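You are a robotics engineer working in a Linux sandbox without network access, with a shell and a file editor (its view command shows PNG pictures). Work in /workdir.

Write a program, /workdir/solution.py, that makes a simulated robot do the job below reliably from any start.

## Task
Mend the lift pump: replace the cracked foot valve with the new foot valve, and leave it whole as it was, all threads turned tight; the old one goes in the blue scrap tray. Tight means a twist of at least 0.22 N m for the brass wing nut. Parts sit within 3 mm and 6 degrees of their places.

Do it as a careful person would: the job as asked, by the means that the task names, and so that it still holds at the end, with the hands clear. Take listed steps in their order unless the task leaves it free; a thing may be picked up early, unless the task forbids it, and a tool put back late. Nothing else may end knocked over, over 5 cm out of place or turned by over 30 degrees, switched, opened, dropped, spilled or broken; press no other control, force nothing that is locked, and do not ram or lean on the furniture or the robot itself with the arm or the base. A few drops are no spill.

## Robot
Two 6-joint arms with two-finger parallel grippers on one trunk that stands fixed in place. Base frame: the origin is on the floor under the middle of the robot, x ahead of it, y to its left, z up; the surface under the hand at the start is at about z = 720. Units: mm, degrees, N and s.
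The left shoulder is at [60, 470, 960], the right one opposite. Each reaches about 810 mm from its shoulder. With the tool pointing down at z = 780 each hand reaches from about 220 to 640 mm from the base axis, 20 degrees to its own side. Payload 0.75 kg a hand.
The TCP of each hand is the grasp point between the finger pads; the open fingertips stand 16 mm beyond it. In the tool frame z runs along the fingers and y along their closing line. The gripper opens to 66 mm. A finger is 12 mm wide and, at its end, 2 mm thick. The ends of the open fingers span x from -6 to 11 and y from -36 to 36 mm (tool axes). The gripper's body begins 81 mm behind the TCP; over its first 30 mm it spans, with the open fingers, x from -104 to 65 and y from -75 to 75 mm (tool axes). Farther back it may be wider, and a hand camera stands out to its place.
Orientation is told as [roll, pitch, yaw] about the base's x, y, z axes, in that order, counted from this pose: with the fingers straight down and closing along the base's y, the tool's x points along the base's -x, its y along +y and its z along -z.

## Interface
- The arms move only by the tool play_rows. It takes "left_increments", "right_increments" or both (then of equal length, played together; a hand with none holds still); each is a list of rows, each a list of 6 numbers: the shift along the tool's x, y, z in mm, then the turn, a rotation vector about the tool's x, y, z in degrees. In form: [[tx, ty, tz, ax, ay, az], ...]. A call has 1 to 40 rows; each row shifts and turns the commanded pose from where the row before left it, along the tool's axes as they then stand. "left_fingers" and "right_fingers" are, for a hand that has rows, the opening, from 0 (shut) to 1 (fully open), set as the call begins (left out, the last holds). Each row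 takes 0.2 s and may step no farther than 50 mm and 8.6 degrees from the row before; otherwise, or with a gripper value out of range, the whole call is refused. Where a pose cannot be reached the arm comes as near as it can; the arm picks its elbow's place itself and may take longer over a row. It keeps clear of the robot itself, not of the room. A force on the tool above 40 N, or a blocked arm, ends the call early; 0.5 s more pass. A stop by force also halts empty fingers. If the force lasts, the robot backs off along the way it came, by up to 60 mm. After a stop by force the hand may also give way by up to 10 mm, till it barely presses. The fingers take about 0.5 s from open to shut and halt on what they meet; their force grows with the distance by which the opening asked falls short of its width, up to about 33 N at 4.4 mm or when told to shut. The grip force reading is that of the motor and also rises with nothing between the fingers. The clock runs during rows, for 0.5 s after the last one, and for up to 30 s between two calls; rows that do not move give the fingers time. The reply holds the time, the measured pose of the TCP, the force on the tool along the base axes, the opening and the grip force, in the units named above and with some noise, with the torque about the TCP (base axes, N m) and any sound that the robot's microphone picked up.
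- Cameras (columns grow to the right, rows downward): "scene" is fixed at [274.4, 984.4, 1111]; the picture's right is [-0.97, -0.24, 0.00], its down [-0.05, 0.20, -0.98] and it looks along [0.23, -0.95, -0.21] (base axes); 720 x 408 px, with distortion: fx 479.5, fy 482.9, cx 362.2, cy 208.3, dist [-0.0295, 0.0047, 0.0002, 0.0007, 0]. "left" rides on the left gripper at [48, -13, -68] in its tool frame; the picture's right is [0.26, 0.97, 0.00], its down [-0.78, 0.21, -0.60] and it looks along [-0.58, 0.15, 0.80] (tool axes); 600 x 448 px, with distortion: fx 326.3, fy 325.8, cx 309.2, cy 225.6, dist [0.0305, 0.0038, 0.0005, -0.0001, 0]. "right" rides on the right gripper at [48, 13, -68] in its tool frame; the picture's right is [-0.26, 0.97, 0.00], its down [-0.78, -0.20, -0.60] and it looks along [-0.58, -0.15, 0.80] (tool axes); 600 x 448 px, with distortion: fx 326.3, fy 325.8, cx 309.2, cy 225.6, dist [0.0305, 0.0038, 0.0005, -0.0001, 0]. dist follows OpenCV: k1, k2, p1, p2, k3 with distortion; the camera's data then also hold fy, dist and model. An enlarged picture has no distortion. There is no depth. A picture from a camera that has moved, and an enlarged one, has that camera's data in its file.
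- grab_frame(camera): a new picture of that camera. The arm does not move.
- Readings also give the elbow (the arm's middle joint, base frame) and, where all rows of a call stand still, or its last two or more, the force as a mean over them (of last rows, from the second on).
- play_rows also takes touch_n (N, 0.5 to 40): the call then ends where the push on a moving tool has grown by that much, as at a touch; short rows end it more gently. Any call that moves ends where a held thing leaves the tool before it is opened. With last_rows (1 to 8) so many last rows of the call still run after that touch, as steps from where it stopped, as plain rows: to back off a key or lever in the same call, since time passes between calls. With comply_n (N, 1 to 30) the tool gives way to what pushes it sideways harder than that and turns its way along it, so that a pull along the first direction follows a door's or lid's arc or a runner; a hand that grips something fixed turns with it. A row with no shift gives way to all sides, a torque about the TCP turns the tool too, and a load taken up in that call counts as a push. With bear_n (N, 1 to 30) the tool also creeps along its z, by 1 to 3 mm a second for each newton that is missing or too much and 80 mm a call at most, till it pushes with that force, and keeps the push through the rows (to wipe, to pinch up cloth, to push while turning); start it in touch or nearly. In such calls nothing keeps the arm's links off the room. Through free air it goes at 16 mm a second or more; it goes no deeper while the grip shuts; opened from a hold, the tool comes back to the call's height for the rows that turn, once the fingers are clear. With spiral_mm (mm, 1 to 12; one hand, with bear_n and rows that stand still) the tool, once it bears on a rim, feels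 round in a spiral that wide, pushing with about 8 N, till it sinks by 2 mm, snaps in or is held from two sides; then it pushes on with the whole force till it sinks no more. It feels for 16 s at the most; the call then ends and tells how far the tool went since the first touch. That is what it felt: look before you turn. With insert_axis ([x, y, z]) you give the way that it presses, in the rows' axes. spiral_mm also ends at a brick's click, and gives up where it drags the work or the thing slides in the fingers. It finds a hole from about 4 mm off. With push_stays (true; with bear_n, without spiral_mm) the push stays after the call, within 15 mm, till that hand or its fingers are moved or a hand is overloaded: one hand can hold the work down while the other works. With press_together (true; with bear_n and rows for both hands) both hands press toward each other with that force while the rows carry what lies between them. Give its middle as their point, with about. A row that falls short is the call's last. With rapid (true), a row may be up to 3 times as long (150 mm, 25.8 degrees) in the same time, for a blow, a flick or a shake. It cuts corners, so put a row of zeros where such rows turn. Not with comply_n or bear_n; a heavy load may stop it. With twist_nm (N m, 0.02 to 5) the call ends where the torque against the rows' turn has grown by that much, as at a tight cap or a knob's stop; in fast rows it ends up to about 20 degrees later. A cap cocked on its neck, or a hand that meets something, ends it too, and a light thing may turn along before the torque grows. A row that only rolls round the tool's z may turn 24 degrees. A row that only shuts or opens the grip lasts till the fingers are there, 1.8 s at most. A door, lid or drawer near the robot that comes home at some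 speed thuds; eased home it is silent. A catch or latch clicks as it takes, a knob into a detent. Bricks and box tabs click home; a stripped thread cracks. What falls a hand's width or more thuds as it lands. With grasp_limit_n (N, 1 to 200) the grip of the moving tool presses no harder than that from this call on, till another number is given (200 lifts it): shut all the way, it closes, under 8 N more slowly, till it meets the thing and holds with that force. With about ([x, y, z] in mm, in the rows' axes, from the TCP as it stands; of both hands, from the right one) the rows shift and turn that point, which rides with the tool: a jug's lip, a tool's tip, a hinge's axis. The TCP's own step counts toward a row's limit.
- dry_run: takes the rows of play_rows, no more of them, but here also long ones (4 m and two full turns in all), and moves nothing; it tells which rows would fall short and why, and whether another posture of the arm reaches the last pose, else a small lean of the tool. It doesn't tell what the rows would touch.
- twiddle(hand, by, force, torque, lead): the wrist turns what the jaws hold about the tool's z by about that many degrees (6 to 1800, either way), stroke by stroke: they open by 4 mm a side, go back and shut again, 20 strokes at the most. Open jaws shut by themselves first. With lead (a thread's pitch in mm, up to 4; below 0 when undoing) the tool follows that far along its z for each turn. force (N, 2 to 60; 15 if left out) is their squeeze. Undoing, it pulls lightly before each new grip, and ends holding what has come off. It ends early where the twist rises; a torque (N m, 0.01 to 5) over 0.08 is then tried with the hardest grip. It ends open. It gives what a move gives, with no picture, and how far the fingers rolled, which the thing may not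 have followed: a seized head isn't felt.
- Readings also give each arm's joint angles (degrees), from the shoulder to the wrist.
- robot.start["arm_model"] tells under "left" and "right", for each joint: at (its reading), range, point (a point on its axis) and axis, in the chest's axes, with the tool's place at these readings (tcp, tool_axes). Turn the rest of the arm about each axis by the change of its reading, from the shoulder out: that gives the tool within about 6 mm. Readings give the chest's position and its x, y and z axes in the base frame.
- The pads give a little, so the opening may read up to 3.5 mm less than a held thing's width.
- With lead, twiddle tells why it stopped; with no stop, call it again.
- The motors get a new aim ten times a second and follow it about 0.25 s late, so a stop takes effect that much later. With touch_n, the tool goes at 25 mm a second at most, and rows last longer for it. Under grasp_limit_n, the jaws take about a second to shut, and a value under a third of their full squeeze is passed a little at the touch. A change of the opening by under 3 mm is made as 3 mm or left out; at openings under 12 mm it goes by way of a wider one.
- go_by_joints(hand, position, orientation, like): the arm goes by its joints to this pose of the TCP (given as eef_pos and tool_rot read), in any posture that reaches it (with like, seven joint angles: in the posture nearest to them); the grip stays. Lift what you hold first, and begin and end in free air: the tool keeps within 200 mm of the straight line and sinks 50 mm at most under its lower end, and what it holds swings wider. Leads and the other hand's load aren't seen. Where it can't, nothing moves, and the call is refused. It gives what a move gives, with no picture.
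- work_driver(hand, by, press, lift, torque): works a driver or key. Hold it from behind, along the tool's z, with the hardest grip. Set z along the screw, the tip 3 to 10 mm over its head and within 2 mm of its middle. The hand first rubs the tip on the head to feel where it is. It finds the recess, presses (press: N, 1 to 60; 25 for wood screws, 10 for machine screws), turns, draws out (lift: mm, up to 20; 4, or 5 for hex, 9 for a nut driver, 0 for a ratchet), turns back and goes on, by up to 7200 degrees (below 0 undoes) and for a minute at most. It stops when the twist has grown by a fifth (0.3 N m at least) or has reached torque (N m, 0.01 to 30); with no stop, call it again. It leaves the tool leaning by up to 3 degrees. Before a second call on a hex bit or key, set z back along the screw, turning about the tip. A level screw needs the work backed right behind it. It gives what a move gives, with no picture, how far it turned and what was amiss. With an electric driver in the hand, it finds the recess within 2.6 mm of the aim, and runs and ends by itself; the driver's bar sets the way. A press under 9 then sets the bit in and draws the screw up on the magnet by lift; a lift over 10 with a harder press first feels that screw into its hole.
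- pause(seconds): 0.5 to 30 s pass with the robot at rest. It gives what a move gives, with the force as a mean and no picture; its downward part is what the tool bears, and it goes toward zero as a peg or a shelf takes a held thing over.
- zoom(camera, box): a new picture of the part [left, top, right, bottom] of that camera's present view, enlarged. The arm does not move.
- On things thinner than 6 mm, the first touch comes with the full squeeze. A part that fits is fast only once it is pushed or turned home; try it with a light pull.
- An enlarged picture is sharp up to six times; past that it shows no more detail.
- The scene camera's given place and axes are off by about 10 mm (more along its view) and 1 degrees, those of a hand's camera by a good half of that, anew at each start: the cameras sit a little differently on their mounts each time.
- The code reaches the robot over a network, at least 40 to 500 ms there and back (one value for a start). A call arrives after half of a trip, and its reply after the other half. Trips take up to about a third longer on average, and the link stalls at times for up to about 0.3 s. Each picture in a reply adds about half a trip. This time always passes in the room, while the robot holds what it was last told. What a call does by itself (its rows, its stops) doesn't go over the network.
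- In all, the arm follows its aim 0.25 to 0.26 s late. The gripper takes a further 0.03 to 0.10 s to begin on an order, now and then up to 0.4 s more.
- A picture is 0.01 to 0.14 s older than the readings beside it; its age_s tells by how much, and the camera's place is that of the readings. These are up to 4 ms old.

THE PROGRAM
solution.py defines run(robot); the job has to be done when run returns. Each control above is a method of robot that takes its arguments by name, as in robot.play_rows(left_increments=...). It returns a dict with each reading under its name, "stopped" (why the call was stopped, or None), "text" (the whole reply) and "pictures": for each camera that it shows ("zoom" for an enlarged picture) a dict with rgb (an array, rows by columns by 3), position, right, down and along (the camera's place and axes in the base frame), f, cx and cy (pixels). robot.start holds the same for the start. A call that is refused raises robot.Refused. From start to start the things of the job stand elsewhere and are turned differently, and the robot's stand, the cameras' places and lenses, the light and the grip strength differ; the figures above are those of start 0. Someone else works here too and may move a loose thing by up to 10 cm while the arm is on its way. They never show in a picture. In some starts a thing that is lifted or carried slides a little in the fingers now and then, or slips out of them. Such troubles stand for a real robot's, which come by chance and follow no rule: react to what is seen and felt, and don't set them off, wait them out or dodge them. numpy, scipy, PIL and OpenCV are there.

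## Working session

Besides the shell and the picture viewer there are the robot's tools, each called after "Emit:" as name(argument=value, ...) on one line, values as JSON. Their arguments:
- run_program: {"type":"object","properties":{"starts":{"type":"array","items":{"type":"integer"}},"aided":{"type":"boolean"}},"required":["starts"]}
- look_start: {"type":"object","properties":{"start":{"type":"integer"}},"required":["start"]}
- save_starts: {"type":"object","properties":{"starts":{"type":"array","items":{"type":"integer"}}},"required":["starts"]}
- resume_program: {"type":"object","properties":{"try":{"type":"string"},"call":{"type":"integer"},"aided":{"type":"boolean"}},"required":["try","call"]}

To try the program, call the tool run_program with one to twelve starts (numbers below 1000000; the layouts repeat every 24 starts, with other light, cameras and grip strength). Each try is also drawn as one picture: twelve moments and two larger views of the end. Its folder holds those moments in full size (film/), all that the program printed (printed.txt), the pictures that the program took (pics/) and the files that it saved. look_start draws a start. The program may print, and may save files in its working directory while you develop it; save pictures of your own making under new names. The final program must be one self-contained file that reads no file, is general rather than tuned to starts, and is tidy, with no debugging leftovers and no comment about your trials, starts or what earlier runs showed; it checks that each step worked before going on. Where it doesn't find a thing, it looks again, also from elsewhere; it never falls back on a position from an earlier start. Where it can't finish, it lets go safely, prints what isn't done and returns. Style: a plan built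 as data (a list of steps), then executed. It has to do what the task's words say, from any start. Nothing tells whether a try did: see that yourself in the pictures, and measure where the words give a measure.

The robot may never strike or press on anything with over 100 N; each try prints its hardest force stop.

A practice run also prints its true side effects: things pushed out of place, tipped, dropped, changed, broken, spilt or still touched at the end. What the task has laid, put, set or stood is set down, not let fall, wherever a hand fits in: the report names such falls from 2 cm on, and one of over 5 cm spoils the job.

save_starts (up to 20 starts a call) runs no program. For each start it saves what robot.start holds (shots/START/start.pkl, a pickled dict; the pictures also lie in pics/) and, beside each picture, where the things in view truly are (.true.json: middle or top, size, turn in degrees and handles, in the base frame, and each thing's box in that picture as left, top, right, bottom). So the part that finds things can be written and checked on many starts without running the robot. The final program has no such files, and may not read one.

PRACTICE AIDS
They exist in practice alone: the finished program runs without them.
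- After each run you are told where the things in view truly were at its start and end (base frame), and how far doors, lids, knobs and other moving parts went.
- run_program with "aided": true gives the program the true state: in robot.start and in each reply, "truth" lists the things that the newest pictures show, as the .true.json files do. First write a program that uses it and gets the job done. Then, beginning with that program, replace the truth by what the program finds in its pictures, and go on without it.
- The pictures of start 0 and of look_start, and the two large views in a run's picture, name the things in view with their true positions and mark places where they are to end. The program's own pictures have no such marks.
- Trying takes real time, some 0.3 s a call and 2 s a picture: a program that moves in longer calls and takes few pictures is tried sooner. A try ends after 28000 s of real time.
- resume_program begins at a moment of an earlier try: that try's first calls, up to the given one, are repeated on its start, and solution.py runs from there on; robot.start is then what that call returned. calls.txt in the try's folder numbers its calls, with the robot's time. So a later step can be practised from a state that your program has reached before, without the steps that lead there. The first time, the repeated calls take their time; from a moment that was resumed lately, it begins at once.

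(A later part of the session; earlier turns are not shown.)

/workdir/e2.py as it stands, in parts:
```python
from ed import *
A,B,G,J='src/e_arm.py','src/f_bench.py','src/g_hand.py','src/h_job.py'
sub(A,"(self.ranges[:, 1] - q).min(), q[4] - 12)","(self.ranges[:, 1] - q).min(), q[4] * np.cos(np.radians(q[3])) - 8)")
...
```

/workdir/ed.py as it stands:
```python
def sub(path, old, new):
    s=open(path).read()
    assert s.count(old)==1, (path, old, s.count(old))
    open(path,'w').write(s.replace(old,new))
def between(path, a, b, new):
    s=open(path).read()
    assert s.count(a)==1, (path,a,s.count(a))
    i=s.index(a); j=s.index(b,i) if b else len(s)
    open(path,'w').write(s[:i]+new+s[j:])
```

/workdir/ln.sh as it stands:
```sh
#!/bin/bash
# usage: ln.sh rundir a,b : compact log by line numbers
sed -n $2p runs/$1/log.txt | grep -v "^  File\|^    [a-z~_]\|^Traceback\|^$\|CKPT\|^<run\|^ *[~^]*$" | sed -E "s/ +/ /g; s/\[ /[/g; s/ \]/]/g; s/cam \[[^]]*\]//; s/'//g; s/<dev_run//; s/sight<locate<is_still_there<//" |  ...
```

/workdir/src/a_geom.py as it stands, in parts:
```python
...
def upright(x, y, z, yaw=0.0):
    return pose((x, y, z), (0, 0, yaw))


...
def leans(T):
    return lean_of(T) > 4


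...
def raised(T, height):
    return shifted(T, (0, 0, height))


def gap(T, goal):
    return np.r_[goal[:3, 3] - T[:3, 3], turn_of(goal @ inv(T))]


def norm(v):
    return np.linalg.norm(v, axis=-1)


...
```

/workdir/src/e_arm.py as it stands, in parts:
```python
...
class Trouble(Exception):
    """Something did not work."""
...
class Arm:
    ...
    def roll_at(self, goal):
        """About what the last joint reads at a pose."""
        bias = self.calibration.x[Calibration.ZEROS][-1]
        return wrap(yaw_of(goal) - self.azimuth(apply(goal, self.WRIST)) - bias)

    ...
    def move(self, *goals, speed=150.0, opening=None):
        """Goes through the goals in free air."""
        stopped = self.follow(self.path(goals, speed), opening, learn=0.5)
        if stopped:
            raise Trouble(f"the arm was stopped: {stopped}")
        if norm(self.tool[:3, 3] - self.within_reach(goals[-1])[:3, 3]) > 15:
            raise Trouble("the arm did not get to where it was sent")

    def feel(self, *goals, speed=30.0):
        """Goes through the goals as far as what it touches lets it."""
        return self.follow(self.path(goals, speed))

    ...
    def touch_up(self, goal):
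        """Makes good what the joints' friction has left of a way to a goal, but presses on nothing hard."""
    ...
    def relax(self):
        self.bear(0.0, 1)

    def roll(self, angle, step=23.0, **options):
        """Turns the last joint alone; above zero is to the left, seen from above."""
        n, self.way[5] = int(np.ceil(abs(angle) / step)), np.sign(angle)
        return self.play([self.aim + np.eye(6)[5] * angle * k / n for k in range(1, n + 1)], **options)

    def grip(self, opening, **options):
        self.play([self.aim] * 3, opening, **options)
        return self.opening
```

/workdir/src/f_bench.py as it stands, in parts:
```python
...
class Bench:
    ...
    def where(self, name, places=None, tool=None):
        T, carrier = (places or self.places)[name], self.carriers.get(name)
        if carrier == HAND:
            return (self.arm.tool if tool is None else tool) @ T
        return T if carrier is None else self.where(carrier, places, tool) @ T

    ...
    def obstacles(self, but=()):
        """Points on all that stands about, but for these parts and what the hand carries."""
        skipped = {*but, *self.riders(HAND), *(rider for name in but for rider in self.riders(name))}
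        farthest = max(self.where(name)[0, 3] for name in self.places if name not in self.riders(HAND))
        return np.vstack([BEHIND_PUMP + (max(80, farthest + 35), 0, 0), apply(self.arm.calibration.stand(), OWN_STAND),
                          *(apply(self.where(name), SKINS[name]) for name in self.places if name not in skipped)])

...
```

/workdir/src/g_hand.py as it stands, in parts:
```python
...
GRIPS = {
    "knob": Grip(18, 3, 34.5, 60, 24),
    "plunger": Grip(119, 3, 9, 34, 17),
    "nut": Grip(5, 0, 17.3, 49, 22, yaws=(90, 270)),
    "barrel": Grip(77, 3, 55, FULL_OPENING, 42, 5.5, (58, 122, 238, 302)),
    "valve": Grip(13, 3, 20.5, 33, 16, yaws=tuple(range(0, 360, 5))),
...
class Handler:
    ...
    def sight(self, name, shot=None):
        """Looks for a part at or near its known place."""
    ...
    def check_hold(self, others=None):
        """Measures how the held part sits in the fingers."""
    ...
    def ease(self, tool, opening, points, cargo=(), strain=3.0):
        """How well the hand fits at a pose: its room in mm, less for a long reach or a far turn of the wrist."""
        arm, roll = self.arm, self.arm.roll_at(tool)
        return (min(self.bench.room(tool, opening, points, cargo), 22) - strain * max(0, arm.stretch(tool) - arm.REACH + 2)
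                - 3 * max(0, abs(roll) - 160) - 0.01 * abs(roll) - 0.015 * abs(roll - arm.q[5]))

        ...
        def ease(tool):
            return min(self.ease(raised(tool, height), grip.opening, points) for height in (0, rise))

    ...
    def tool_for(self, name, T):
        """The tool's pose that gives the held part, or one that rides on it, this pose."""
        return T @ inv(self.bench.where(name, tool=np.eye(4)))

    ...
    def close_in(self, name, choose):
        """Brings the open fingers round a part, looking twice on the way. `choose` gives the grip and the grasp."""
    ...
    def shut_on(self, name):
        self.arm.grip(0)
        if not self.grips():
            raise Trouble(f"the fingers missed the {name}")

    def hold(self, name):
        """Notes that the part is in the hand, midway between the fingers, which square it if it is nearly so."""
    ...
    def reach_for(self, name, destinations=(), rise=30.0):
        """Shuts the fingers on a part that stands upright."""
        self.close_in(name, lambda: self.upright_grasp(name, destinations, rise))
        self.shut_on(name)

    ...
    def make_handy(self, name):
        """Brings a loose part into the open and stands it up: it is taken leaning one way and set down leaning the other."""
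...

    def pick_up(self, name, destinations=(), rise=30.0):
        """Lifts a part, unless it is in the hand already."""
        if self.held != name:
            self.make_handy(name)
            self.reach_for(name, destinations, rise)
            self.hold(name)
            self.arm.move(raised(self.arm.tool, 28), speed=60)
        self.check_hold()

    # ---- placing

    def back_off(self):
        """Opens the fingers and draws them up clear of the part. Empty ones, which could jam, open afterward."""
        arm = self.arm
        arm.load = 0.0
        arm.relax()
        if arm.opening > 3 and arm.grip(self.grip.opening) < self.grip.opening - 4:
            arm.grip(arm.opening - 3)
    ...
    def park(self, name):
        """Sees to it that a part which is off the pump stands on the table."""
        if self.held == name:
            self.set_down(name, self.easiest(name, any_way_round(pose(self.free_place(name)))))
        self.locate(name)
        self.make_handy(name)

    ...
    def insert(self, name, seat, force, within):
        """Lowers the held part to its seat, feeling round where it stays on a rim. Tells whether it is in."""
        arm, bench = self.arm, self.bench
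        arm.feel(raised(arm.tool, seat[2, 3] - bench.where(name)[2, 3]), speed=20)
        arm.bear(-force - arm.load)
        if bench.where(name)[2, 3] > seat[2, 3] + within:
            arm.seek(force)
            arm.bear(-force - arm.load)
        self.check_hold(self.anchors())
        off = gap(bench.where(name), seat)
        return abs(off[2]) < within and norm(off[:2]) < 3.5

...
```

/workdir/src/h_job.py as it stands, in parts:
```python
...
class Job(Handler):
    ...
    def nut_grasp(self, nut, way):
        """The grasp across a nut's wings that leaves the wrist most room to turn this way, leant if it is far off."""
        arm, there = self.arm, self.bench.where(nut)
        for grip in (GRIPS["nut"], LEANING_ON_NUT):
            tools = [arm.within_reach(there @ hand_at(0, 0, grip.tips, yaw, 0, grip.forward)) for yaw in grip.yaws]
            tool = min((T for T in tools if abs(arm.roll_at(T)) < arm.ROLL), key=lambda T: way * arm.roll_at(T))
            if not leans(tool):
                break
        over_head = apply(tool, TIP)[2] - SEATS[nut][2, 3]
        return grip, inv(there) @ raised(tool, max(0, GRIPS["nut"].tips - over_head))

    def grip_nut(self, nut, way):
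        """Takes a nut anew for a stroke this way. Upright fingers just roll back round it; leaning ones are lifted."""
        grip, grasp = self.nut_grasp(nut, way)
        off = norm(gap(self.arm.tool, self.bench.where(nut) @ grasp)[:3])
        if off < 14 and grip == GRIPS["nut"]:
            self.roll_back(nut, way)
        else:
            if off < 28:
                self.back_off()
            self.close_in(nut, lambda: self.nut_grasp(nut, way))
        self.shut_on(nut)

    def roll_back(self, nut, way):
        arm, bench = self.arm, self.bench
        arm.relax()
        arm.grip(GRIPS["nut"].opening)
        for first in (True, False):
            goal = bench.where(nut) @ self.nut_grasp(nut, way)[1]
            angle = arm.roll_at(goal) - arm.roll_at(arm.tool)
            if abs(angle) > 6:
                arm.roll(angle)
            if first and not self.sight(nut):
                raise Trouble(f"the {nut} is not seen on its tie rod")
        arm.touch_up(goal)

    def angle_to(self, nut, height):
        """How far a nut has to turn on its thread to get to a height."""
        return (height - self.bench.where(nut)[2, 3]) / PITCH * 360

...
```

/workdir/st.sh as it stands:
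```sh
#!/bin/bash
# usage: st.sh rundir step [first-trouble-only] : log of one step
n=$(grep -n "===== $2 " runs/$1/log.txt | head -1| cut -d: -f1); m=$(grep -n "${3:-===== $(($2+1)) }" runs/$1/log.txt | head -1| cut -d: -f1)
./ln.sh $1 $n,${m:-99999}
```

```bash
cd /workdir && python - <<'E'
from ed import *
between('src/h_job.py','        off = norm(gap(self.arm.tool, self.bench.where(nut)','    def angle_to','''        off = norm(gap(self.arm.tool, self.bench.where(nut) @ grasp)[:3])
        if not (off < 14 and grip == GRIPS["nut"] and self.rolls_back(nut, way)):
            if off < 28:
                self.back_off()
            self.close_in(nut, lambda: self.nut_grasp(nut, way))
        self.shut_on(nut)

    def rolls_back(self, nut, way):
        """Opens the fingers and rolls them back round the nut. Tells whether that went freely."""
        arm, bench = self.arm, self.bench
        arm.relax()
        arm.grip(GRIPS["nut"].opening)
        for first in (True, False):
            goal = bench.where(nut) @ self.nut_grasp(nut, way)[1]
            angle = arm.roll_at(goal) - arm.roll_at(arm.tool)
            if abs(angle) > 6:
                arm.touch_up(goal @ upright(0, 0, 0, angle))
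                if arm.roll(angle, twist_nm=0.3):
                    return False
            if first and not self.sight(nut):
                return False
        arm.touch_up(goal)
        return True

''')
sub('src/h_job.py','max(0, GRIPS["nut"].tips - over_head))','max(0, (5 if leans(tool) else 6.2) - over_head))')
between('src/g_hand.py','    def pick_up(self','    # ---- placing','''    def suits(self, name, destinations):
        """Whether the hand, as it holds a part, has room to bring it to one of these poses."""
        points = self.bench.obstacles()
        return any(self.ease(self.tool_for(name, T), self.grip.opening, points) > 4 for T in destinations)

    def pick_up(self, name, destinations=(), rise=30.0):
        """Lifts a part, unless it is in the hand already. A hold that suits no destination is changed in the open."""
        for last in (False, True):
            if self.held != name:
                self.make_handy(name)
                self.reach_for(name, destinations, rise)
                self.hold(name)
                self.arm.move(raised(self.arm.tool, 28), speed=60)
            self.check_hold()
            if last or not destinations or self.suits(name, destinations):
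                return
            self.park(name)

''')
sub('src/g_hand.py','''        arm.feel(raised(arm.tool, seat[2, 3] - bench.where(name)[2, 3]), speed=20)
''','''        if arm.feel(raised(arm.tool, seat[2, 3] - bench.where(name)[2, 3]), speed=20):
            raise Trouble(f"something is in the way of the {name}")
''')
E
W=170 ./st.sh 035_start45 10 "TROUBLE 10" | grep -v "truth pump pl" | tail -32; n=$(grep -n 'TROUBLE 10' runs/035_start45/log.txt | head -1| cut -d: -f1);  ./ln.sh 035_start45 $n,$((n+32)) | grep -v "truth pump pl"
```

```text
 truth pump barrel [-24. -1.] z [68. 168.] yaw 0.0 tilt 0
 truth pump head [0. 0.] z [168. 192.] yaw 0.0 tilt 0
[378] t=641 feel<thread_head<seat_barrel tips [1.88 -2.82 134.91] yaw -57 q6 -36 lean 0.2  F [0 -1 -2] Tz 0.11 w 55.0
[379] LOOK head_is_threaded<thread_head<seat_barrel<run [head, base]  {head: (319, 240), base: (105, 86)} 0.2s
 head [0.62 0.29 155.6 -0.61] tilt 0 [-0.13 0.29]
 truth pump head [0. 0.] z [154. 179.] yaw -1.0 tilt 0
[380] t=643 feel<seat_barrel tips [1.14 -2.55 130.76] yaw -57 q6 -35 lean 0.9  F [1 0 -2] Tz -0.07 w 55.0
[381] t=644 feel<insert<seat_barrel tips [1.12 -2.39 120.4] yaw -57 q6 -35 lean 1.0  F [2 1 1] Tz -0.05 w 55.0
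[382] t=646 bear<insert<seat_barrel tips [1.73 -2.16 119.96] yaw -57 q6 -35 lean 1.2  F [10 -3 12] Tz -0.05 w 55.0
 [383] play_rows: the left tool went since the first touch: [2.6, -1.5, -1.8]
[383] t=663 seek<insert<seat_barrel tips [3.55 -3.29 118.17] yaw -60 q6 -37 lean 3.1  F [5 -4 8] Tz -0.06 w 55.0
 [384] play_rows: stopped in row 3 (left hand): the force on the tool changed by as much as was asked; the commanded pose now lies on the rows line, as far along as the t
[384] t=664 seek<insert<seat_barrel tips [3.39 -3.39 118.27] yaw -60 q6 -37 lean 2.9  F [2 0 3] Tz 0.01 w 55.0 stopped in row 3 (left hand): the force on the tool changed
[385] t=666 bear<insert<seat_barrel tips [3.12 -2.96 117.66] yaw -60 q6 -37 lean 3.1  F [5 -2 9] Tz -0.11 w 55.0
[386] LOOK check_hold<insert<seat_barrel<run [head, base]  {barrel: (69, 6), head: (334, 219), plunger: (42, 39), base: (158, 126)} 0.6s
 head [0.96 -0.1 140.12 0.19] tilt 1 [0.95 -0.74]
 truth pump barrel [-22. 2.] z [40. 140.] yaw -7.0 tilt 0
 truth pump head [0. 0.] z [140. 164.] yaw 0.0 tilt 0
[387] LOOK check_hold<insert<seat_barrel<run [barrel, head, base]  {barrel: (47, 34), head: (334, 218), plunger: (42, 26), base: (159, 129)} 2.3s
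 barrel [1.07 1.61 40.84 -7.27] tilt 1 [0.54 -1.23] hold [1.02 0.73 92.95] [1.7 -0.24]
 head [0.64 0.48 140.37 -0.02] tilt 0 [-0.16 -0.21]
 truth pump barrel [-22. 2.] z [40. 140.] yaw -7.0 tilt 0
 truth pump head [0. 0.] z [140. 164.] yaw 0.0 tilt 0
[388] t=670 bear<relax<back_off<seat_barrel tips [2.86 -3. 117.95] yaw -59 q6 -36 lean 2.9  F [14 -6 0] Tz -0.07 w 55.0
[389] t=671 grip<back_off<seat_barrel tips [1.81 -1.6 118.04] yaw -59 q6 -36 lean 3.3  F [0 -1 -3] Tz -0.07 w 66.0
[390] t=673 move<back_off<seat_barrel tips [2.29 -0.81 176.57] yaw -59 q6 -36 lean 3.4  F [1 0 -4] Tz 0.08 w 66.0
[391] LOOK sight<seat_barrel<run [head, barrel, base]  {head: (232, 200), barrel: (30, 22), base: (190, 157)} 0.2s
 head [-0.58 0.47 140.21 0.49] tilt 0 [0. -0.17]
 truth pump head [0. 0.] z [140. 164.] yaw 0.0 tilt 0
[392] LOOK sight<seat_barrel<run [head, base]  {barrel: (40, 5), head: (232, 195), base: (178, 155)} 0.3s
 truth pump barrel [-22. 2.] z [40. 140.] yaw -7.0 tilt 0
TROUBLE 10 Trouble(the barrel and its head are not down)
TROUBLE 10 Trouble(the barrel and its head are not down)
[394] t=675 bear<relax<back_off<recover tips [2.37 -0.39 173.84] yaw -59 q6 -36 lean 3.3  F [10 -4 -2] Tz -0.09 w 66.0
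[395] t=677 grip<back_off<recover tips [2.07 0.24 173.84] yaw -59 q6 -36 lean 3.5  F [7 -2 -1] Tz -0.09 w 66.0
[396] t=679 move<back_off<recover tips [1.19 1.16 231.83] yaw -58 q6 -36 lean 3.6  F [0 0 -5] Tz 0.09 w 66.0
[397] t=681 move<travel<close_in tips [2.06 -1. 184.29] yaw -63 q6 -42 lean 0.4  F [0 0 3] Tz -0.03 w 66.0
[398] LOOK close_in<reach_for [base]  {barrel: (36, 1), plunger: (29, 21), head: (212, 191), base: (144, 134)} 0.3s
 truth pump barrel [-22. 2.] z [40. 140.] yaw -7.0 tilt 0
 truth pump head [0. 0.] z [140. 164.] yaw 0.0 tilt 0
[399] t=685 move<travel<watch tips [-54.39 0.24 190.22] yaw 0 q6 24 lean 0.3  F [12 -5 0] Tz -0.07 w 66.0
[400] LOOK close_in [base]  {barrel: (41, 8), plunger: (29, 20), head: (155, 134), base: (347, 275)} 0.2s
 truth pump barrel [-22. 2.] z [40. 140.] yaw -7.0 tilt 0
 truth pump head [0. 0.] z [140. 164.] yaw 0.0 tilt 0
[401] t=687 move<travel<watch tips [-55.31 0.79 190.25] yaw 0 q6 24 lean 0.2  F [11 -6 -1] Tz 0.03 w 66.0
[402] LOOK close_in [base]  {barrel: (40, 5), plunger: (31, 16), head: (155, 126), base: (343, 274)} 0.2s
 truth pump barrel [-22. 2.] z [40. 140.] yaw -7.0 tilt 0
 truth pump head [0. 0.] z [140. 164.] yaw 0.0 tilt 0
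[403] t=688 move<travel<watch tips [-55.18 0.78 169.4] yaw 0 q6 24 lean 0.2  F [-2 0 2] Tz 0.05 w 66.0
[404] LOOK spot<find<locate<is_still_there [base]  {barrel: (45, 10), head: (147, 29), plunger: (26, 1), base: (478, 336)} 2.9s
 truth pump barrel [-22. 2.] z [40. 140.] yaw -7.0 tilt 0
 truth pump head [0. 0.] z [140. 164.] yaw 0.0 tilt 0
```

```bash
cd /workdir && for d in runs/035_* runs/033_start{7,24,31,55}; do echo "$(basename $d): $(grep -E "t=[0-9]* (feel<insert|seek<insert|rub|feel<thread_head|bear<comes_off<start)" $d/log.txt | sed -E 's/.*t=[0-9]* ([a-z]*)<([a-z_]*)<([a-z_]*).*/\1:\2:\3/; s/feel:insert:fit_in/F/; s/feel:insert:seat_barrel/B/; s/feel:insert:start_nut/N/; s/seek.*/s/; s/feel:thread.*/T/; s/rub.*/r/; s/bear.*/p/' | tr -d '\n')"; done
```

```text
035_start40: FTBNpNpF
035_start41: FTBNNNNpNpF
035_start42: FTBNpNpF
035_start43: FsFssFssFssFsTBNpNpF
035_start44: FTBNpNpF
035_start45: FTBssTBNpNpF
035_start46: FTBNpNpF
035_start47: FTBNpNpF
035_start48: FTBNpNpF
035_start49: FTBNpNpF
035_start50: 
035_start51: FTBNpNpF
033_start7: FTBNpNpF
033_start24: FTBNpNpF
033_start31: FTBNpNpF
033_start55: FTrrTTBNpNpF
```

```bash
cd /workdir && W=150 ./st.sh 035_start41 11 | grep -A7 "feel<insert" | grep -v "^--\|LOOK\| head "| head -40; W=150 ./st.sh 035_start45 10 "TROUBLE 10" | grep "hold \[" 
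```

```text
[379] t=626 feel<insert<start_nut tips [-0.36 51.75 164.96] yaw 45 q6 62 lean 1.0  F [1 0 3] Tz 0.09 w 17.9
[380] t=627 bear<insert<start_nut tips [-0.51 51.58 163.75] yaw 45 q6 62 lean 1.1  F [-7 1 4] Tz 0.05 w 17.9
 left nut [0.35 52.71 158. 134.68] tilt 1 [-0.87 -0.28] hold [-1.59 0.29 21.55] [1.9 0.74]
 truth brass wing nut [0. 52.] z [159. 184.] yaw 135.0 tilt 0
[382] t=629 feel<start_nut tips [-0.83 51.01 175.72] yaw 45 q6 62 lean 1.4  F [0 1 -5] Tz -0.01 w 17.9
[384] t=631 feel<insert<start_nut tips [0. 50.82 166.9] yaw 45 q6 62 lean 1.4  F [1 0 4] Tz 0.08 w 17.9
[385] t=632 bear<insert<start_nut tips [-0.55 51.45 164.92] yaw 45 q6 62 lean 1.6  F [2 -1 7] Tz 0.03 w 17.9
 left nut [0.29 52.65 157.99 134.21] tilt 1 [-0.83 -0.59] hold [-1.67 0.18 22.82] [2.4 1.09]
 truth brass wing nut [0. 52.] z [159. 184.] yaw 135.0 tilt 0
[387] t=634 feel<start_nut tips [-0.56 51.15 179.79] yaw 45 q6 62 lean 1.9  F [1 1 -6] Tz -0.02 w 17.9
[391] t=639 feel<insert<start_nut tips [-0.26 51.19 166.62] yaw 46 q6 62 lean 3.4  F [1 -2 3] Tz 0.13 w 17.9
[392] t=640 bear<insert<start_nut tips [-0.87 51.4 164.91] yaw 46 q6 62 lean 3.4  F [-1 0 8] Tz 0.01 w 17.9
 left nut [-0.16 52.57 158. 134.61] tilt 0 [0. -0.2] hold [-1.63 0.15 22.86] [3.22 1.39]
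 truth brass wing nut [0. 52.] z [159. 184.] yaw 135.0 tilt 0
[394] t=642 feel<start_nut tips [-0.48 51.19 177.68] yaw 46 q6 62 lean 3.6  F [0 1 -6] Tz -0.13 w 17.9
[400] t=652 feel<insert<start_nut tips [0.04 52.02 166.36] yaw 47 q6 62 lean 4.1  F [1 -2 3] Tz 0.13 w 17.9
[401] t=654 bear<insert<start_nut tips [0.06 51.73 165.27] yaw 47 q6 62 lean 4.2  F [7 -2 12] Tz -0.04 w 17.9
 left nut [0.22 52.27 158.25 133.65] tilt 1 [-0.84 -0.68] hold [-1.1 0.05 22.92] [5. 1.63]
 truth brass wing nut [0. 52.] z [159. 184.] yaw 134.0 tilt 0
[403] t=655 bear<turn<start_nut tips [-0.15 51.67 165.31] yaw 47 q6 62 lean 4.2  F [-9 1 5] Tz -0.04 w 17.9
[404] t=657 roll<turn<start_nut tips [-1.01 51.58 164.25] yaw -33 q6 -17 lean 3.9  F [-8 2 3] Tz 0.13 w 18.1
 barrel [-180.33 219.54 28.98 28.67] tilt 1 [-0.69 0.11] hold [2.12 -0.08 93.29] [0.61 0.29]
 barrel [-102.32 0.23 79.54 0.23] tilt 1 [0.49 -0.6] hold [2.17 0.01 93.27] [0.55 0.26]
 barrel [0.66 3.47 78.02 0.07] tilt 0 [0.3 -0.09] hold [2.08 -0.39 93.26] [0.61 0.44]
 barrel [-0.3 -1.68 68.56 -0.01] tilt 1 [0.27 0.67] hold [2.17 -0.36 93.28] [0.57 0.41]
 barrel [1.07 1.61 40.84 -7.27] tilt 1 [0.54 -1.23] hold [1.02 0.73 92.95] [1.7 -0.24]
```

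```bash
cd /workdir && ls && wc -l src/*.py && cat mk.sh plan.py && cat src/h_job.py
```

```text
__pycache__
base.py
build.sh
cams0.pkl
dev.py
dimfit.py
dims.py
e1.py
e2.py
ed.py
fl.py
hooks.py
kin.py
lg.sh
lib.py
ln.sh
mk.sh
model.py
mont.py
mv.py
old_arm.py
old_work.py
pics
plan.py
plot.py
rp.py
runs
scen.py
shots
sl.py
sm.sh
smoke.py
solution.py
src
src_026
src_030
src_033
st.sh
start0
t1.py
t10.py
t11.py
t12.py
t2.py
t3.py
t4.py
t5.py
t6.py
t7.py
t8.py
t9.py
tab.py
tr.py
v
vis.py
x1.py
x2.py
x3.py
x4.py
x5.py
x6.py
y1.py
y2.py
y3.py
z1.py
z2.py
z3.py
z4.py
z5.py
z6.py
z7.py
z8.py
z9.py
  191 src/a_geom.py
  107 src/b_model.py
  170 src/c_view.py
  110 src/d_find.py
  333 src/e_arm.py
  190 src/f_bench.py
  417 src/g_hand.py
  454 src/h_job.py
 1972 total
#!/bin/bash
cd /workdir; ./build.sh "$(cat scen.py)
$(cat plan.py)"
def run(robot):
    dev_run(robot)


# ---------------------------------------------------------------- the job

TIGHT_READING = 0.65  # N m at the wrist, its friction included: well over the 0.22 that a nut needs
BARREL_LIFT, BARREL_EXIT = 34.0, (-100, 0, 5)
NUTS = ("left nut", "right nut")
LEANING_ON_NUT = GRIPS["nut"]._replace(tips=3, forward=3, opening=34)


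def start_looking(robot):
    """Finds the pump, takes the nearer arm for the work, and learns where its camera sits."""
    arms = [Arm(robot, hand) for hand in ("left", "right")]
    for view, doubt in first_views(robot, arms):
        fit = find_pump(view, raised(view.given, -TABLE_Z), doubt, (500, 0), 550, range(0, 360, 45))
        if fit:
            break
    else:
        raise Trouble("the pump is nowhere to be seen")
    arm, idle = sorted(arms, key=lambda a: norm(a.shoulder[:2] - fit.pump[:2, 3]))
    if abs(idle.tool[1, 3] - idle.shoulder[1]) > 100:
        idle.move(hand_at(380, idle.shoulder[1], max(idle.tool[2, 3] - TIP[2], 300), 0))
    arm.calibration = Calibration(arm.chain, raised(fit.pump, TABLE_Z), arm.given_mount, np.eye(6))
    return arm


def first_views(robot, arms):
    """Pictures of the table, from more and more places, with how far off each camera may be."""
    scene, hand = [10, 10, 12, 1, 1, 1], [10, 10, 10, 3, 3, 3]
    yield View(robot.start["pictures"]["scene"]), scene
    yield View(robot.grab_frame(camera="scene")["pictures"]["scene"]), scene
    for share in (0.7, 0.35, 1.0):
        for arm in arms:
            arm.move(hand_at(330, share * arm.shoulder[1], 330, 0))
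            yield arm.picture()[0], hand


class Job(Handler):
    """The steps of the repair. Each raises Trouble unless it has worked."""

    def measure_pump(self):
        """Learns where the camera sits on the hand, and where the hand truly is, from all sides of the pump."""
        arm, bench = self.arm, self.bench
        for x, y, yaw in ((-150, 0, 0), (-130, 130, -60), (-130, -130, 60), (-220, 0, 0)):
            arm.move(hand_at(x, y, 280, yaw), opening=FULL_OPENING)
            shots = [(arm.picture(), arm.opening)]
            arm.grip(24)
            shots.append((arm.picture(), arm.opening))
            arm.grip(FULL_OPENING)
            mount = find_mount([(shot[0], opening) for shot, opening in shots], arm.given_mount)
            (view, q), _ = shots[0]
            fit = mount and find_pump(view, arm.calibration.tool(q) @ mount[0], [4, 4, 4, 3, 3, 3], (0, 0), 250, (0, -25, 25))
            if fit:
                break
        else:
            raise Trouble("the hand's camera does not find the pump")
        arm.calibration = Calibration(arm.chain, inv(arm.calibration.stand()) @ fit.pump, *mount)
        good = "base" in bench.look(self.anchors(), shot=(view, q), eye=inv(fit.pump) @ fit.camera)
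        for x, y, tips, yaw in ((-60, 130, 225, -75), (-90, -110, 225, 75), (-120, 0, 190, 0)):
            bench.travel(hand_at(x, y, tips, yaw))
            good += "base" in bench.look(self.anchors(), 12)
        if good < 3:
            raise Trouble("the pictures of the pump do not agree")

    def take_off(self, name, loosen):
        """Frees a part from the pump, unless it is free already, and stands it on the table."""
        if self.held != name and not self.is_loose(name):
            loosen(self, name)
        self.park(name)

    def pull_off(self, knob):
        """The knob is a push fit: it draws the plunger up to the head, then comes off."""
        arm, bench = self.arm, self.bench
        self.reach_for(knob, rise=SEATS[knob][2, 3] + PLUNGER_STROKE + 32 - bench.where(knob)[2, 3])
        self.hold(knob)
        start = raised(arm.tool, SEATS[knob][2, 3] - bench.where(knob)[2, 3])
        bench.put("plunger", raised(SEATS["plunger"], PLUNGER_STROKE))
        arm.load = 4.0
        arm.feel(raised(start, PLUNGER_STROKE))
        arm.load = 0.0
        for pull in (15, 20, 25, 30, 34):
            if arm.bear(pull, 5, start) or arm.tool[2, 3] > start[2, 3] + PLUNGER_STROKE + 12:
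                break
        if arm.tool[2, 3] < start[2, 3] + PLUNGER_STROKE + 8:
            bench.put(knob, raised(SEATS[knob], PLUNGER_STROKE))
            raise Trouble("the knob does not come off")
        arm.move(raised(start, PLUNGER_STROKE + 32))
        self.check_hold()

    def lower_plunger(self):
        """Pushes the plunger down by its rod, harder and harder, till it stands on the foot valve."""
        arm, bench, seat = self.arm, self.bench, SEATS["plunger"]
        for _ in range(4):
            self.reach_for("plunger", [seat], 0)
            bottom = raised(arm.tool, seat[2, 3] - bench.where("plunger")[2, 3])
            arm.load = -4.0
            arm.feel(bottom, speed=25)
            arm.load = 0.0
            for force in (8, 12, 16, 20, 24):
                before = arm.tool[2, 3]
                arm.bear(-force, over=bottom)
                if arm.tool[2, 3] < bottom[2, 3] + 1 and arm.tool[2, 3] > before - 1:
                    break
            bench.put("plunger", raised(seat, max(0, arm.tool[2, 3] - bottom[2, 3])))
            self.back_off()
            if self.sight("plunger") and self.in_seat("plunger", 2.5):
                return
        raise Trouble("the plunger does not go down")

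    def nut_grasp(self, nut, way):
        """The grasp across a nut's wings that leaves the wrist most room to turn this way, leant if it is far off."""
        arm, there = self.arm, self.bench.where(nut)
        for grip in (GRIPS["nut"], LEANING_ON_NUT):
            tools = [arm.within_reach(there @ hand_at(0, 0, grip.tips, yaw, 0, grip.forward)) for yaw in grip.yaws]
            tool = min((T for T in tools if abs(arm.roll_at(T)) < arm.ROLL), key=lambda T: way * arm.roll_at(T))
            if not leans(tool):
                break
        over_head = apply(tool, TIP)[2] - SEATS[nut][2, 3]
        return grip, inv(there) @ raised(tool, max(0, (5 if leans(tool) else 6.2) - over_head))

    def grip_nut(self, nut, way):
        """Takes a nut anew for a stroke this way. Upright fingers just roll back round it; leaning ones are lifted."""
        grip, grasp = self.nut_grasp(nut, way)
        off = norm(gap(self.arm.tool, self.bench.where(nut) @ grasp)[:3])
        if not (off < 14 and grip == GRIPS["nut"] and self.rolls_back(nut, way)):
            if off < 28:
                self.back_off()
            self.close_in(nut, lambda: self.nut_grasp(nut, way))
        self.shut_on(nut)

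    def rolls_back(self, nut, way):
        """Opens the fingers and rolls them back round the nut. Tells whether that went freely."""
        arm, bench = self.arm, self.bench
        arm.relax()
        arm.grip(GRIPS["nut"].opening)
        for first in (True, False):
            goal = bench.where(nut) @ self.nut_grasp(nut, way)[1]
            angle = arm.roll_at(goal) - arm.roll_at(arm.tool)
            if abs(angle) > 6:
                arm.touch_up(goal @ upright(0, 0, 0, angle))
                if arm.roll(angle, twist_nm=0.3):
                    return False
            if first and not self.sight(nut):
                return False
        arm.touch_up(goal)
        return True

    def angle_to(self, nut, height):
        """How far a nut has to turn on its thread to get to a height."""
        return (height - self.bench.where(nut)[2, 3]) / PITCH * 360

    def turn(self, nut, angle, **options):
        """Turns the gripped nut by this angle, or as far as the wrist can. Gives why it stopped, if it did.

        Leaning fingers would climb up the nut as it turns, so they bear down on it.
        """
        arm, bench = self.arm, self.bench
        if leans(arm.tool):
            arm.bear(-3, 1)
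        if arm.opening < self.grip.width / 2:
            raise Trouble(f"the fingers slid off the {nut}")
        before, there = arm.q[5], bench.where(nut)
        stopped = arm.roll(np.clip(angle, -arm.ROLL - before, arm.ROLL - before), **options)
        done = arm.q[5] - before
        height = np.clip(there[2, 3] + PITCH * done / 360, SEATS[nut][2, 3], THREAD_TOP)
        bench.put(nut, upright(*SEATS[nut][:2, 3], height, yaw_of(there) + done))
        return stopped

    def comes_off(self, nut):
        """Tries a light pull on the gripped nut."""
        arm, bench = self.arm, self.bench
        arm.relax()
        tool, there = arm.tool, bench.where(nut)
        arm.bear(9 if leans(tool) else 7)
        if arm.tool[2, 3] < tool[2, 3] + 5:
            arm.relax()
            return False
        bench.put(nut, arm.tool @ inv(tool) @ there)
        self.hold(nut)
        arm.feel(raised(tool, 30))
        return True

    def unscrew(self, nut):
        """Turns a nut till a pull takes it off. Leaning fingers, which would cock a free nut, try it more often."""
        arm = self.arm
        for stroke in range(40):
            if stroke == 0 or arm.q[5] > arm.ROLL - 20:
                self.grip_nut(nut, 1)
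            self.turn(nut, max(self.angle_to(nut, THREAD_TOP) - 150, 45) if leans(arm.tool) else 360)
            if self.angle_to(nut, THREAD_TOP) < 430 and self.comes_off(nut):
                return self.check_hold()
        raise Trouble(f"the {nut} does not come off")

    def lift_out(self, barrel):
        """Lifts the barrel till its head is off the tie rods, then draws it out between them."""
        arm, bench = self.arm, self.bench
        for name in ("head", "plunger"):
            bench.put(name, bench.where(barrel) @ inv(SEATS[barrel]) @ SEATS[name], barrel)
        self.reach_for(barrel, rise=BARREL_LIFT)
        self.hold(barrel)
        goal = arm.tool
        for _ in range(3):
            goal[2, 3] = arm.tool[2, 3] + SEATS[barrel][2, 3] + BARREL_LIFT - bench.where(barrel)[2, 3]
            arm.feel(goal)
            arm.touch_up(goal)
            self.check_hold()
            if bench.where("head")[2, 3] > ROD_TOP + 7:
                return arm.move(shifted(arm.tool, BARREL_EXIT), speed=80)
        raise Trouble("the barrel does not come up")

    def is_scrapped(self):
        there = self.bench.where("old valve")
        return self.held != "old valve" and self.bench.over_tray(middle_of("old valve", there)) and there[2, 3] < 35

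    def scrap_old_valve(self):
        bench, name = self.bench, "old valve"
        if self.held != name:
            if self.is_scrapped() and not self.is_handy(name):
                return
            self.find("tray")
        self.pick_up(name)
        for _ in range(5):
            tray = bench.where("tray")
            places = [T for x in (0, -6, 6) for y in (0, -15, 15) for T in any_way_round(tray @ upright(x, y, TRAY_FLOOR))[::3]]
            place = self.easiest(name, places, strain=0.3)
            bench.travel(self.tool_for(name, raised(place, 90)))
            self.locate("tray")
            if norm(gap(tray, bench.where("tray"))[:2]) < 12:
                break
        else:
            raise Trouble("the hand could not be lined up with the tray")
        self.set_down(name, bench.where("tray") @ inv(tray) @ place)
        self.locate(name)
        if not self.is_scrapped():
            raise Trouble("the old valve is not in the tray")

    def fit_in(self, name, hover, force, within):
        """Takes a round part, lines it up this high over its seat, and lowers it in."""
        arm, bench = self.arm, self.bench
        self.pick_up(name, any_way_round(SEATS[name]))
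        seat = self.easiest(name, any_way_round(raised(SEATS[name], hover + 10))) @ pose((0, 0, -hover - 10))
        bench.travel(self.tool_for(name, raised(seat, hover + 10)))
        for _ in range(4):
            self.line_up(name, raised(seat, hover), 1.1, self.anchors())
            over = arm.tool
            if self.insert(name, seat, force, within):
                bench.put(name, bench.where(name))
                return self.back_off()
            arm.feel(over)
        raise Trouble(f"the {name} does not go into its place")

    def seat_new_valve(self):
        self.fit_in("new valve", 18, 4, 2.5)
        if not (self.sight("new valve") and self.in_seat("new valve")):
            raise Trouble("the new valve is not in its seat")

    def head_is_threaded(self):
        """Whether both ears of the head are down over the tie rods, not hanging on their ends."""
        if "head" not in self.bench.look({"head": HANGING}, 5):
            raise Trouble("the head is not seen")
        return apply(self.bench.where("head"), [(0, side * ROD_Y, 0) for side in SIDES])[:, 2].max() < ROD_TOP - 2

    def thread_head(self):
        """Lowers the barrel till the head that rides on it has taken both tie rods."""
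        arm, bench = self.arm, self.bench
        for _ in range(5):
            self.line_up("head", upright(0, 0, ROD_TOP + 6), 0.8)
            over, riding = arm.tool, bench.places["head"]
            arm.feel(raised(over, ROD_TOP - 6 - bench.where("head")[2, 3]), speed=20)
            for radius in (2.0, 3.5, None):
                if self.head_is_threaded():
                    return
                if radius:
                    arm.rub(radius)
            arm.feel(over)
            bench.places["head"] = riding
        raise Trouble("the head does not go over the tie rods")

    def seat_barrel(self):
        arm, bench, name = self.arm, self.bench, "barrel"
        if self.held != name and not self.is_loose(name):
            self.lift_out(name)
        self.pick_up(name, [SEATS[name]], BARREL_LIFT)
        over = raised(SEATS["head"], BARREL_LIFT)
        bench.travel(shifted(self.tool_for("head", over), BARREL_EXIT))
        self.check_hold()
        arm.move(raised(self.tool_for("head", over), 5), speed=60)
        self.thread_head()
        for _ in range(4):
            arm.feel(self.tool_for(name, raised(SEATS[name], 12)), speed=20)
            if self.insert(name, SEATS[name], 6, 2.5):
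                break
        else:
            raise Trouble("the barrel does not go into its seat")
        for part in ("head", name):
            bench.put(part, bench.where(part))
        bench.put("plunger", SEATS["plunger"])
        self.back_off()
        if not all(self.sight(part) and self.in_seat(part) for part in ("head", name)):
            raise Trouble("the barrel and its head are not down")

    def start_nut(self, nut):
        """Sets a nut on its tie rod and turns it till the thread holds."""
        arm, bench = self.arm, self.bench
        if self.held != nut and not self.is_loose(nut):
            self.unscrew(nut)
        ways = any_way_round(upright(*SEATS[nut][:2, 3], THREAD_TOP))
        self.pick_up(nut, ways[::3], 25)
        start = self.easiest(nut, [T for T in ways if -10 < arm.roll_at(self.tool_for(nut, T)) < 160])
        bench.travel(self.tool_for(nut, raised(start, 25)))
        for _ in range(5):
            self.line_up(nut, raised(start, 8), 1.0, self.anchors())
            over = arm.tool
            if not self.insert(nut, start, 6, 1.3):
                arm.feel(raised(over, 4))
                continue
            self.turn(nut, -80 if leans(arm.tool) else -180)
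            if not self.comes_off(nut):
                return
        raise Trouble(f"the {nut} does not take its thread")

    def run_down(self, nut):
        """Runs a nut down to just over the head, which one tight nut alone would tip."""
        stopped = None
        for _ in range(20):
            self.grip_nut(nut, -1)
            angle = self.angle_to(nut, SEATS[nut][2, 3] + 0.15)
            if angle > (-300 if stopped else -70):
                return self.back_off()
            stopped = self.turn(nut, angle, twist_nm=0.25)
        raise Trouble(f"the {nut} does not run down")

    def is_tight(self, nut):
        """Turns the gripped nut on in small steps till the wrist feels the full twist."""
        for _ in range(20):
            if abs(self.arm.reading("wrist_torque")[2]) > TIGHT_READING:
                return True
            self.turn(nut, -4)
        return False

    def tighten(self, nut):
        for _ in range(20):
            self.grip_nut(nut, -1)
            near = self.bench.where(nut)[2, 3] < SEATS[nut][2, 3] + 2
            if self.turn(nut, -360, step=10 if near else 23, twist_nm=0.25) and self.is_tight(nut):
                break
        else:
            raise Trouble(f"the {nut} does not get tight")
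        self.back_off()
        if not (self.sight(nut) and self.in_seat(nut, 1.5)):
            raise Trouble(f"the {nut} is tight but not down")

    def put_knob_on(self):
        self.arm.heard.clear()
        if self.held == "knob" or self.is_loose("knob"):
            self.fit_in("knob", 23, 8, 8)

    def press_knob(self):
        """Presses on the knob with shut fingertips, harder and harder, till it snaps home."""
        arm, bench = self.arm, self.bench
        tip = bench.where("knob")[2, 3] + SKINS["knob"][:, 2].max()
        top = arm.within_reach(hand_at(0, 0, tip, yaw_of(arm.tool), forward=TIP[0]))
        bench.travel(raised(top, 12), 0)
        self.adjust(raised(top, 8), 1.5, "knob")
        arm.feel(top, speed=20)
        for force in (8, 14, 20, 26, 31, 35):
            if any("snap" in sound for sound in arm.heard) or arm.bear(-force, 4, top):
                break
        arm.relax()
        arm.move(raised(top, 30), speed=60)
        arm.grip(FULL_OPENING)
        if not (self.sight("knob") and self.in_seat("knob", 2.5)):
            raise Trouble("the knob is not home")

    def check_tray(self):
        for name in ("tray", "old valve"):
            self.find(name)
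        if not self.is_scrapped():
            self.scrap_old_valve()

    def inspect(self):
        """Looks the pump over from three sides, and leaves the hand clear of all."""
        bench, parts = self.bench, ["barrel", "head", "knob", *NUTS]
        seen = set()
        for x, y, yaw in ((-90, -110, 60), (-60, 130, -75), (-130, 0, 0)):
            bench.travel(hand_at(x, y, 250, yaw))
            seen |= set(bench.look({name: ON_ROD if name in NUTS else SHIFTED for name in parts}))
        for name in parts:
            askew = name in ("barrel", "head") and abs(yaw_of(bench.where(name))) > 6
            if name not in seen or askew or not self.in_seat(name, 3):
                raise Trouble(f"the {name} is not in its place")

    def let_go(self):
        """Leaves the hand empty and clear when the job cannot be finished."""
        if self.held and self.arm.opening > 3:
            self.lay_aside()
        else:
            self.back_off()
        self.bench.travel(hand_at(-130, 0, 250, 0))


PLAN = [
    ("measure the pump", Job.measure_pump),
    ("find the new valve", Job.find, "new valve"),
    ("find the tray", Job.find, "tray"),
    ("pull the knob off", Job.take_off, "knob", Job.pull_off),
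    ("push the plunger down", Job.lower_plunger),
    ("unscrew the left wing nut", Job.take_off, "left nut", Job.unscrew),
    ("unscrew the right wing nut", Job.take_off, "right nut", Job.unscrew),
    ("lift off the barrel with its head and plunger", Job.take_off, "barrel", Job.lift_out),
    ("lay the cracked valve in the tray", Job.scrap_old_valve),
    ("seat the new valve", Job.seat_new_valve),
    ("put the barrel back with its head and plunger", Job.seat_barrel),
    ("start the left wing nut", Job.start_nut, "left nut"),
    ("run the left wing nut down", Job.run_down, "left nut"),
    ("start the right wing nut", Job.start_nut, "right nut"),
    ("screw the right wing nut tight", Job.tighten, "right nut"),
    ("screw the left wing nut tight", Job.tighten, "left nut"),
    ("try the right wing nut again", Job.tighten, "right nut"),
    ("put the knob on the plunger", Job.put_knob_on),
    ("press the knob home", Job.press_knob),
    ("see that the cracked valve lies in the tray", Job.check_tray),
    ("look the pump over", Job.inspect),
]
TRIES = 6


def attempt(job, step, things, refused):
    """Tries a step till it works. Gives the last trouble if it never does."""
    trouble = None
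    for number in range(TRIES):
        try:
            if trouble:
                job.recover(trouble, afresh=number % 2 == 0)
            step(job, *things)
            return None
        except (Trouble, refused) as error:
            trouble = error
            print(f"  {trouble}")
    return trouble


def run(robot):
    try:
        job = Job(start_looking(robot))
    except (Trouble, robot.Refused) as trouble:
        return print(f"Nothing is done: {trouble}.")
    for number, (words, step, *things) in enumerate(PLAN):
        print(words)
        trouble = attempt(job, step, things, robot.Refused)
        if trouble:
            attempt(job, Job.let_go, (), robot.Refused)
            return print(f"Stopped: {trouble}. Not done: {'; '.join(words for words, *_ in PLAN[number:])}.")
    print("The pump is mended and the cracked valve lies in the tray.")
```

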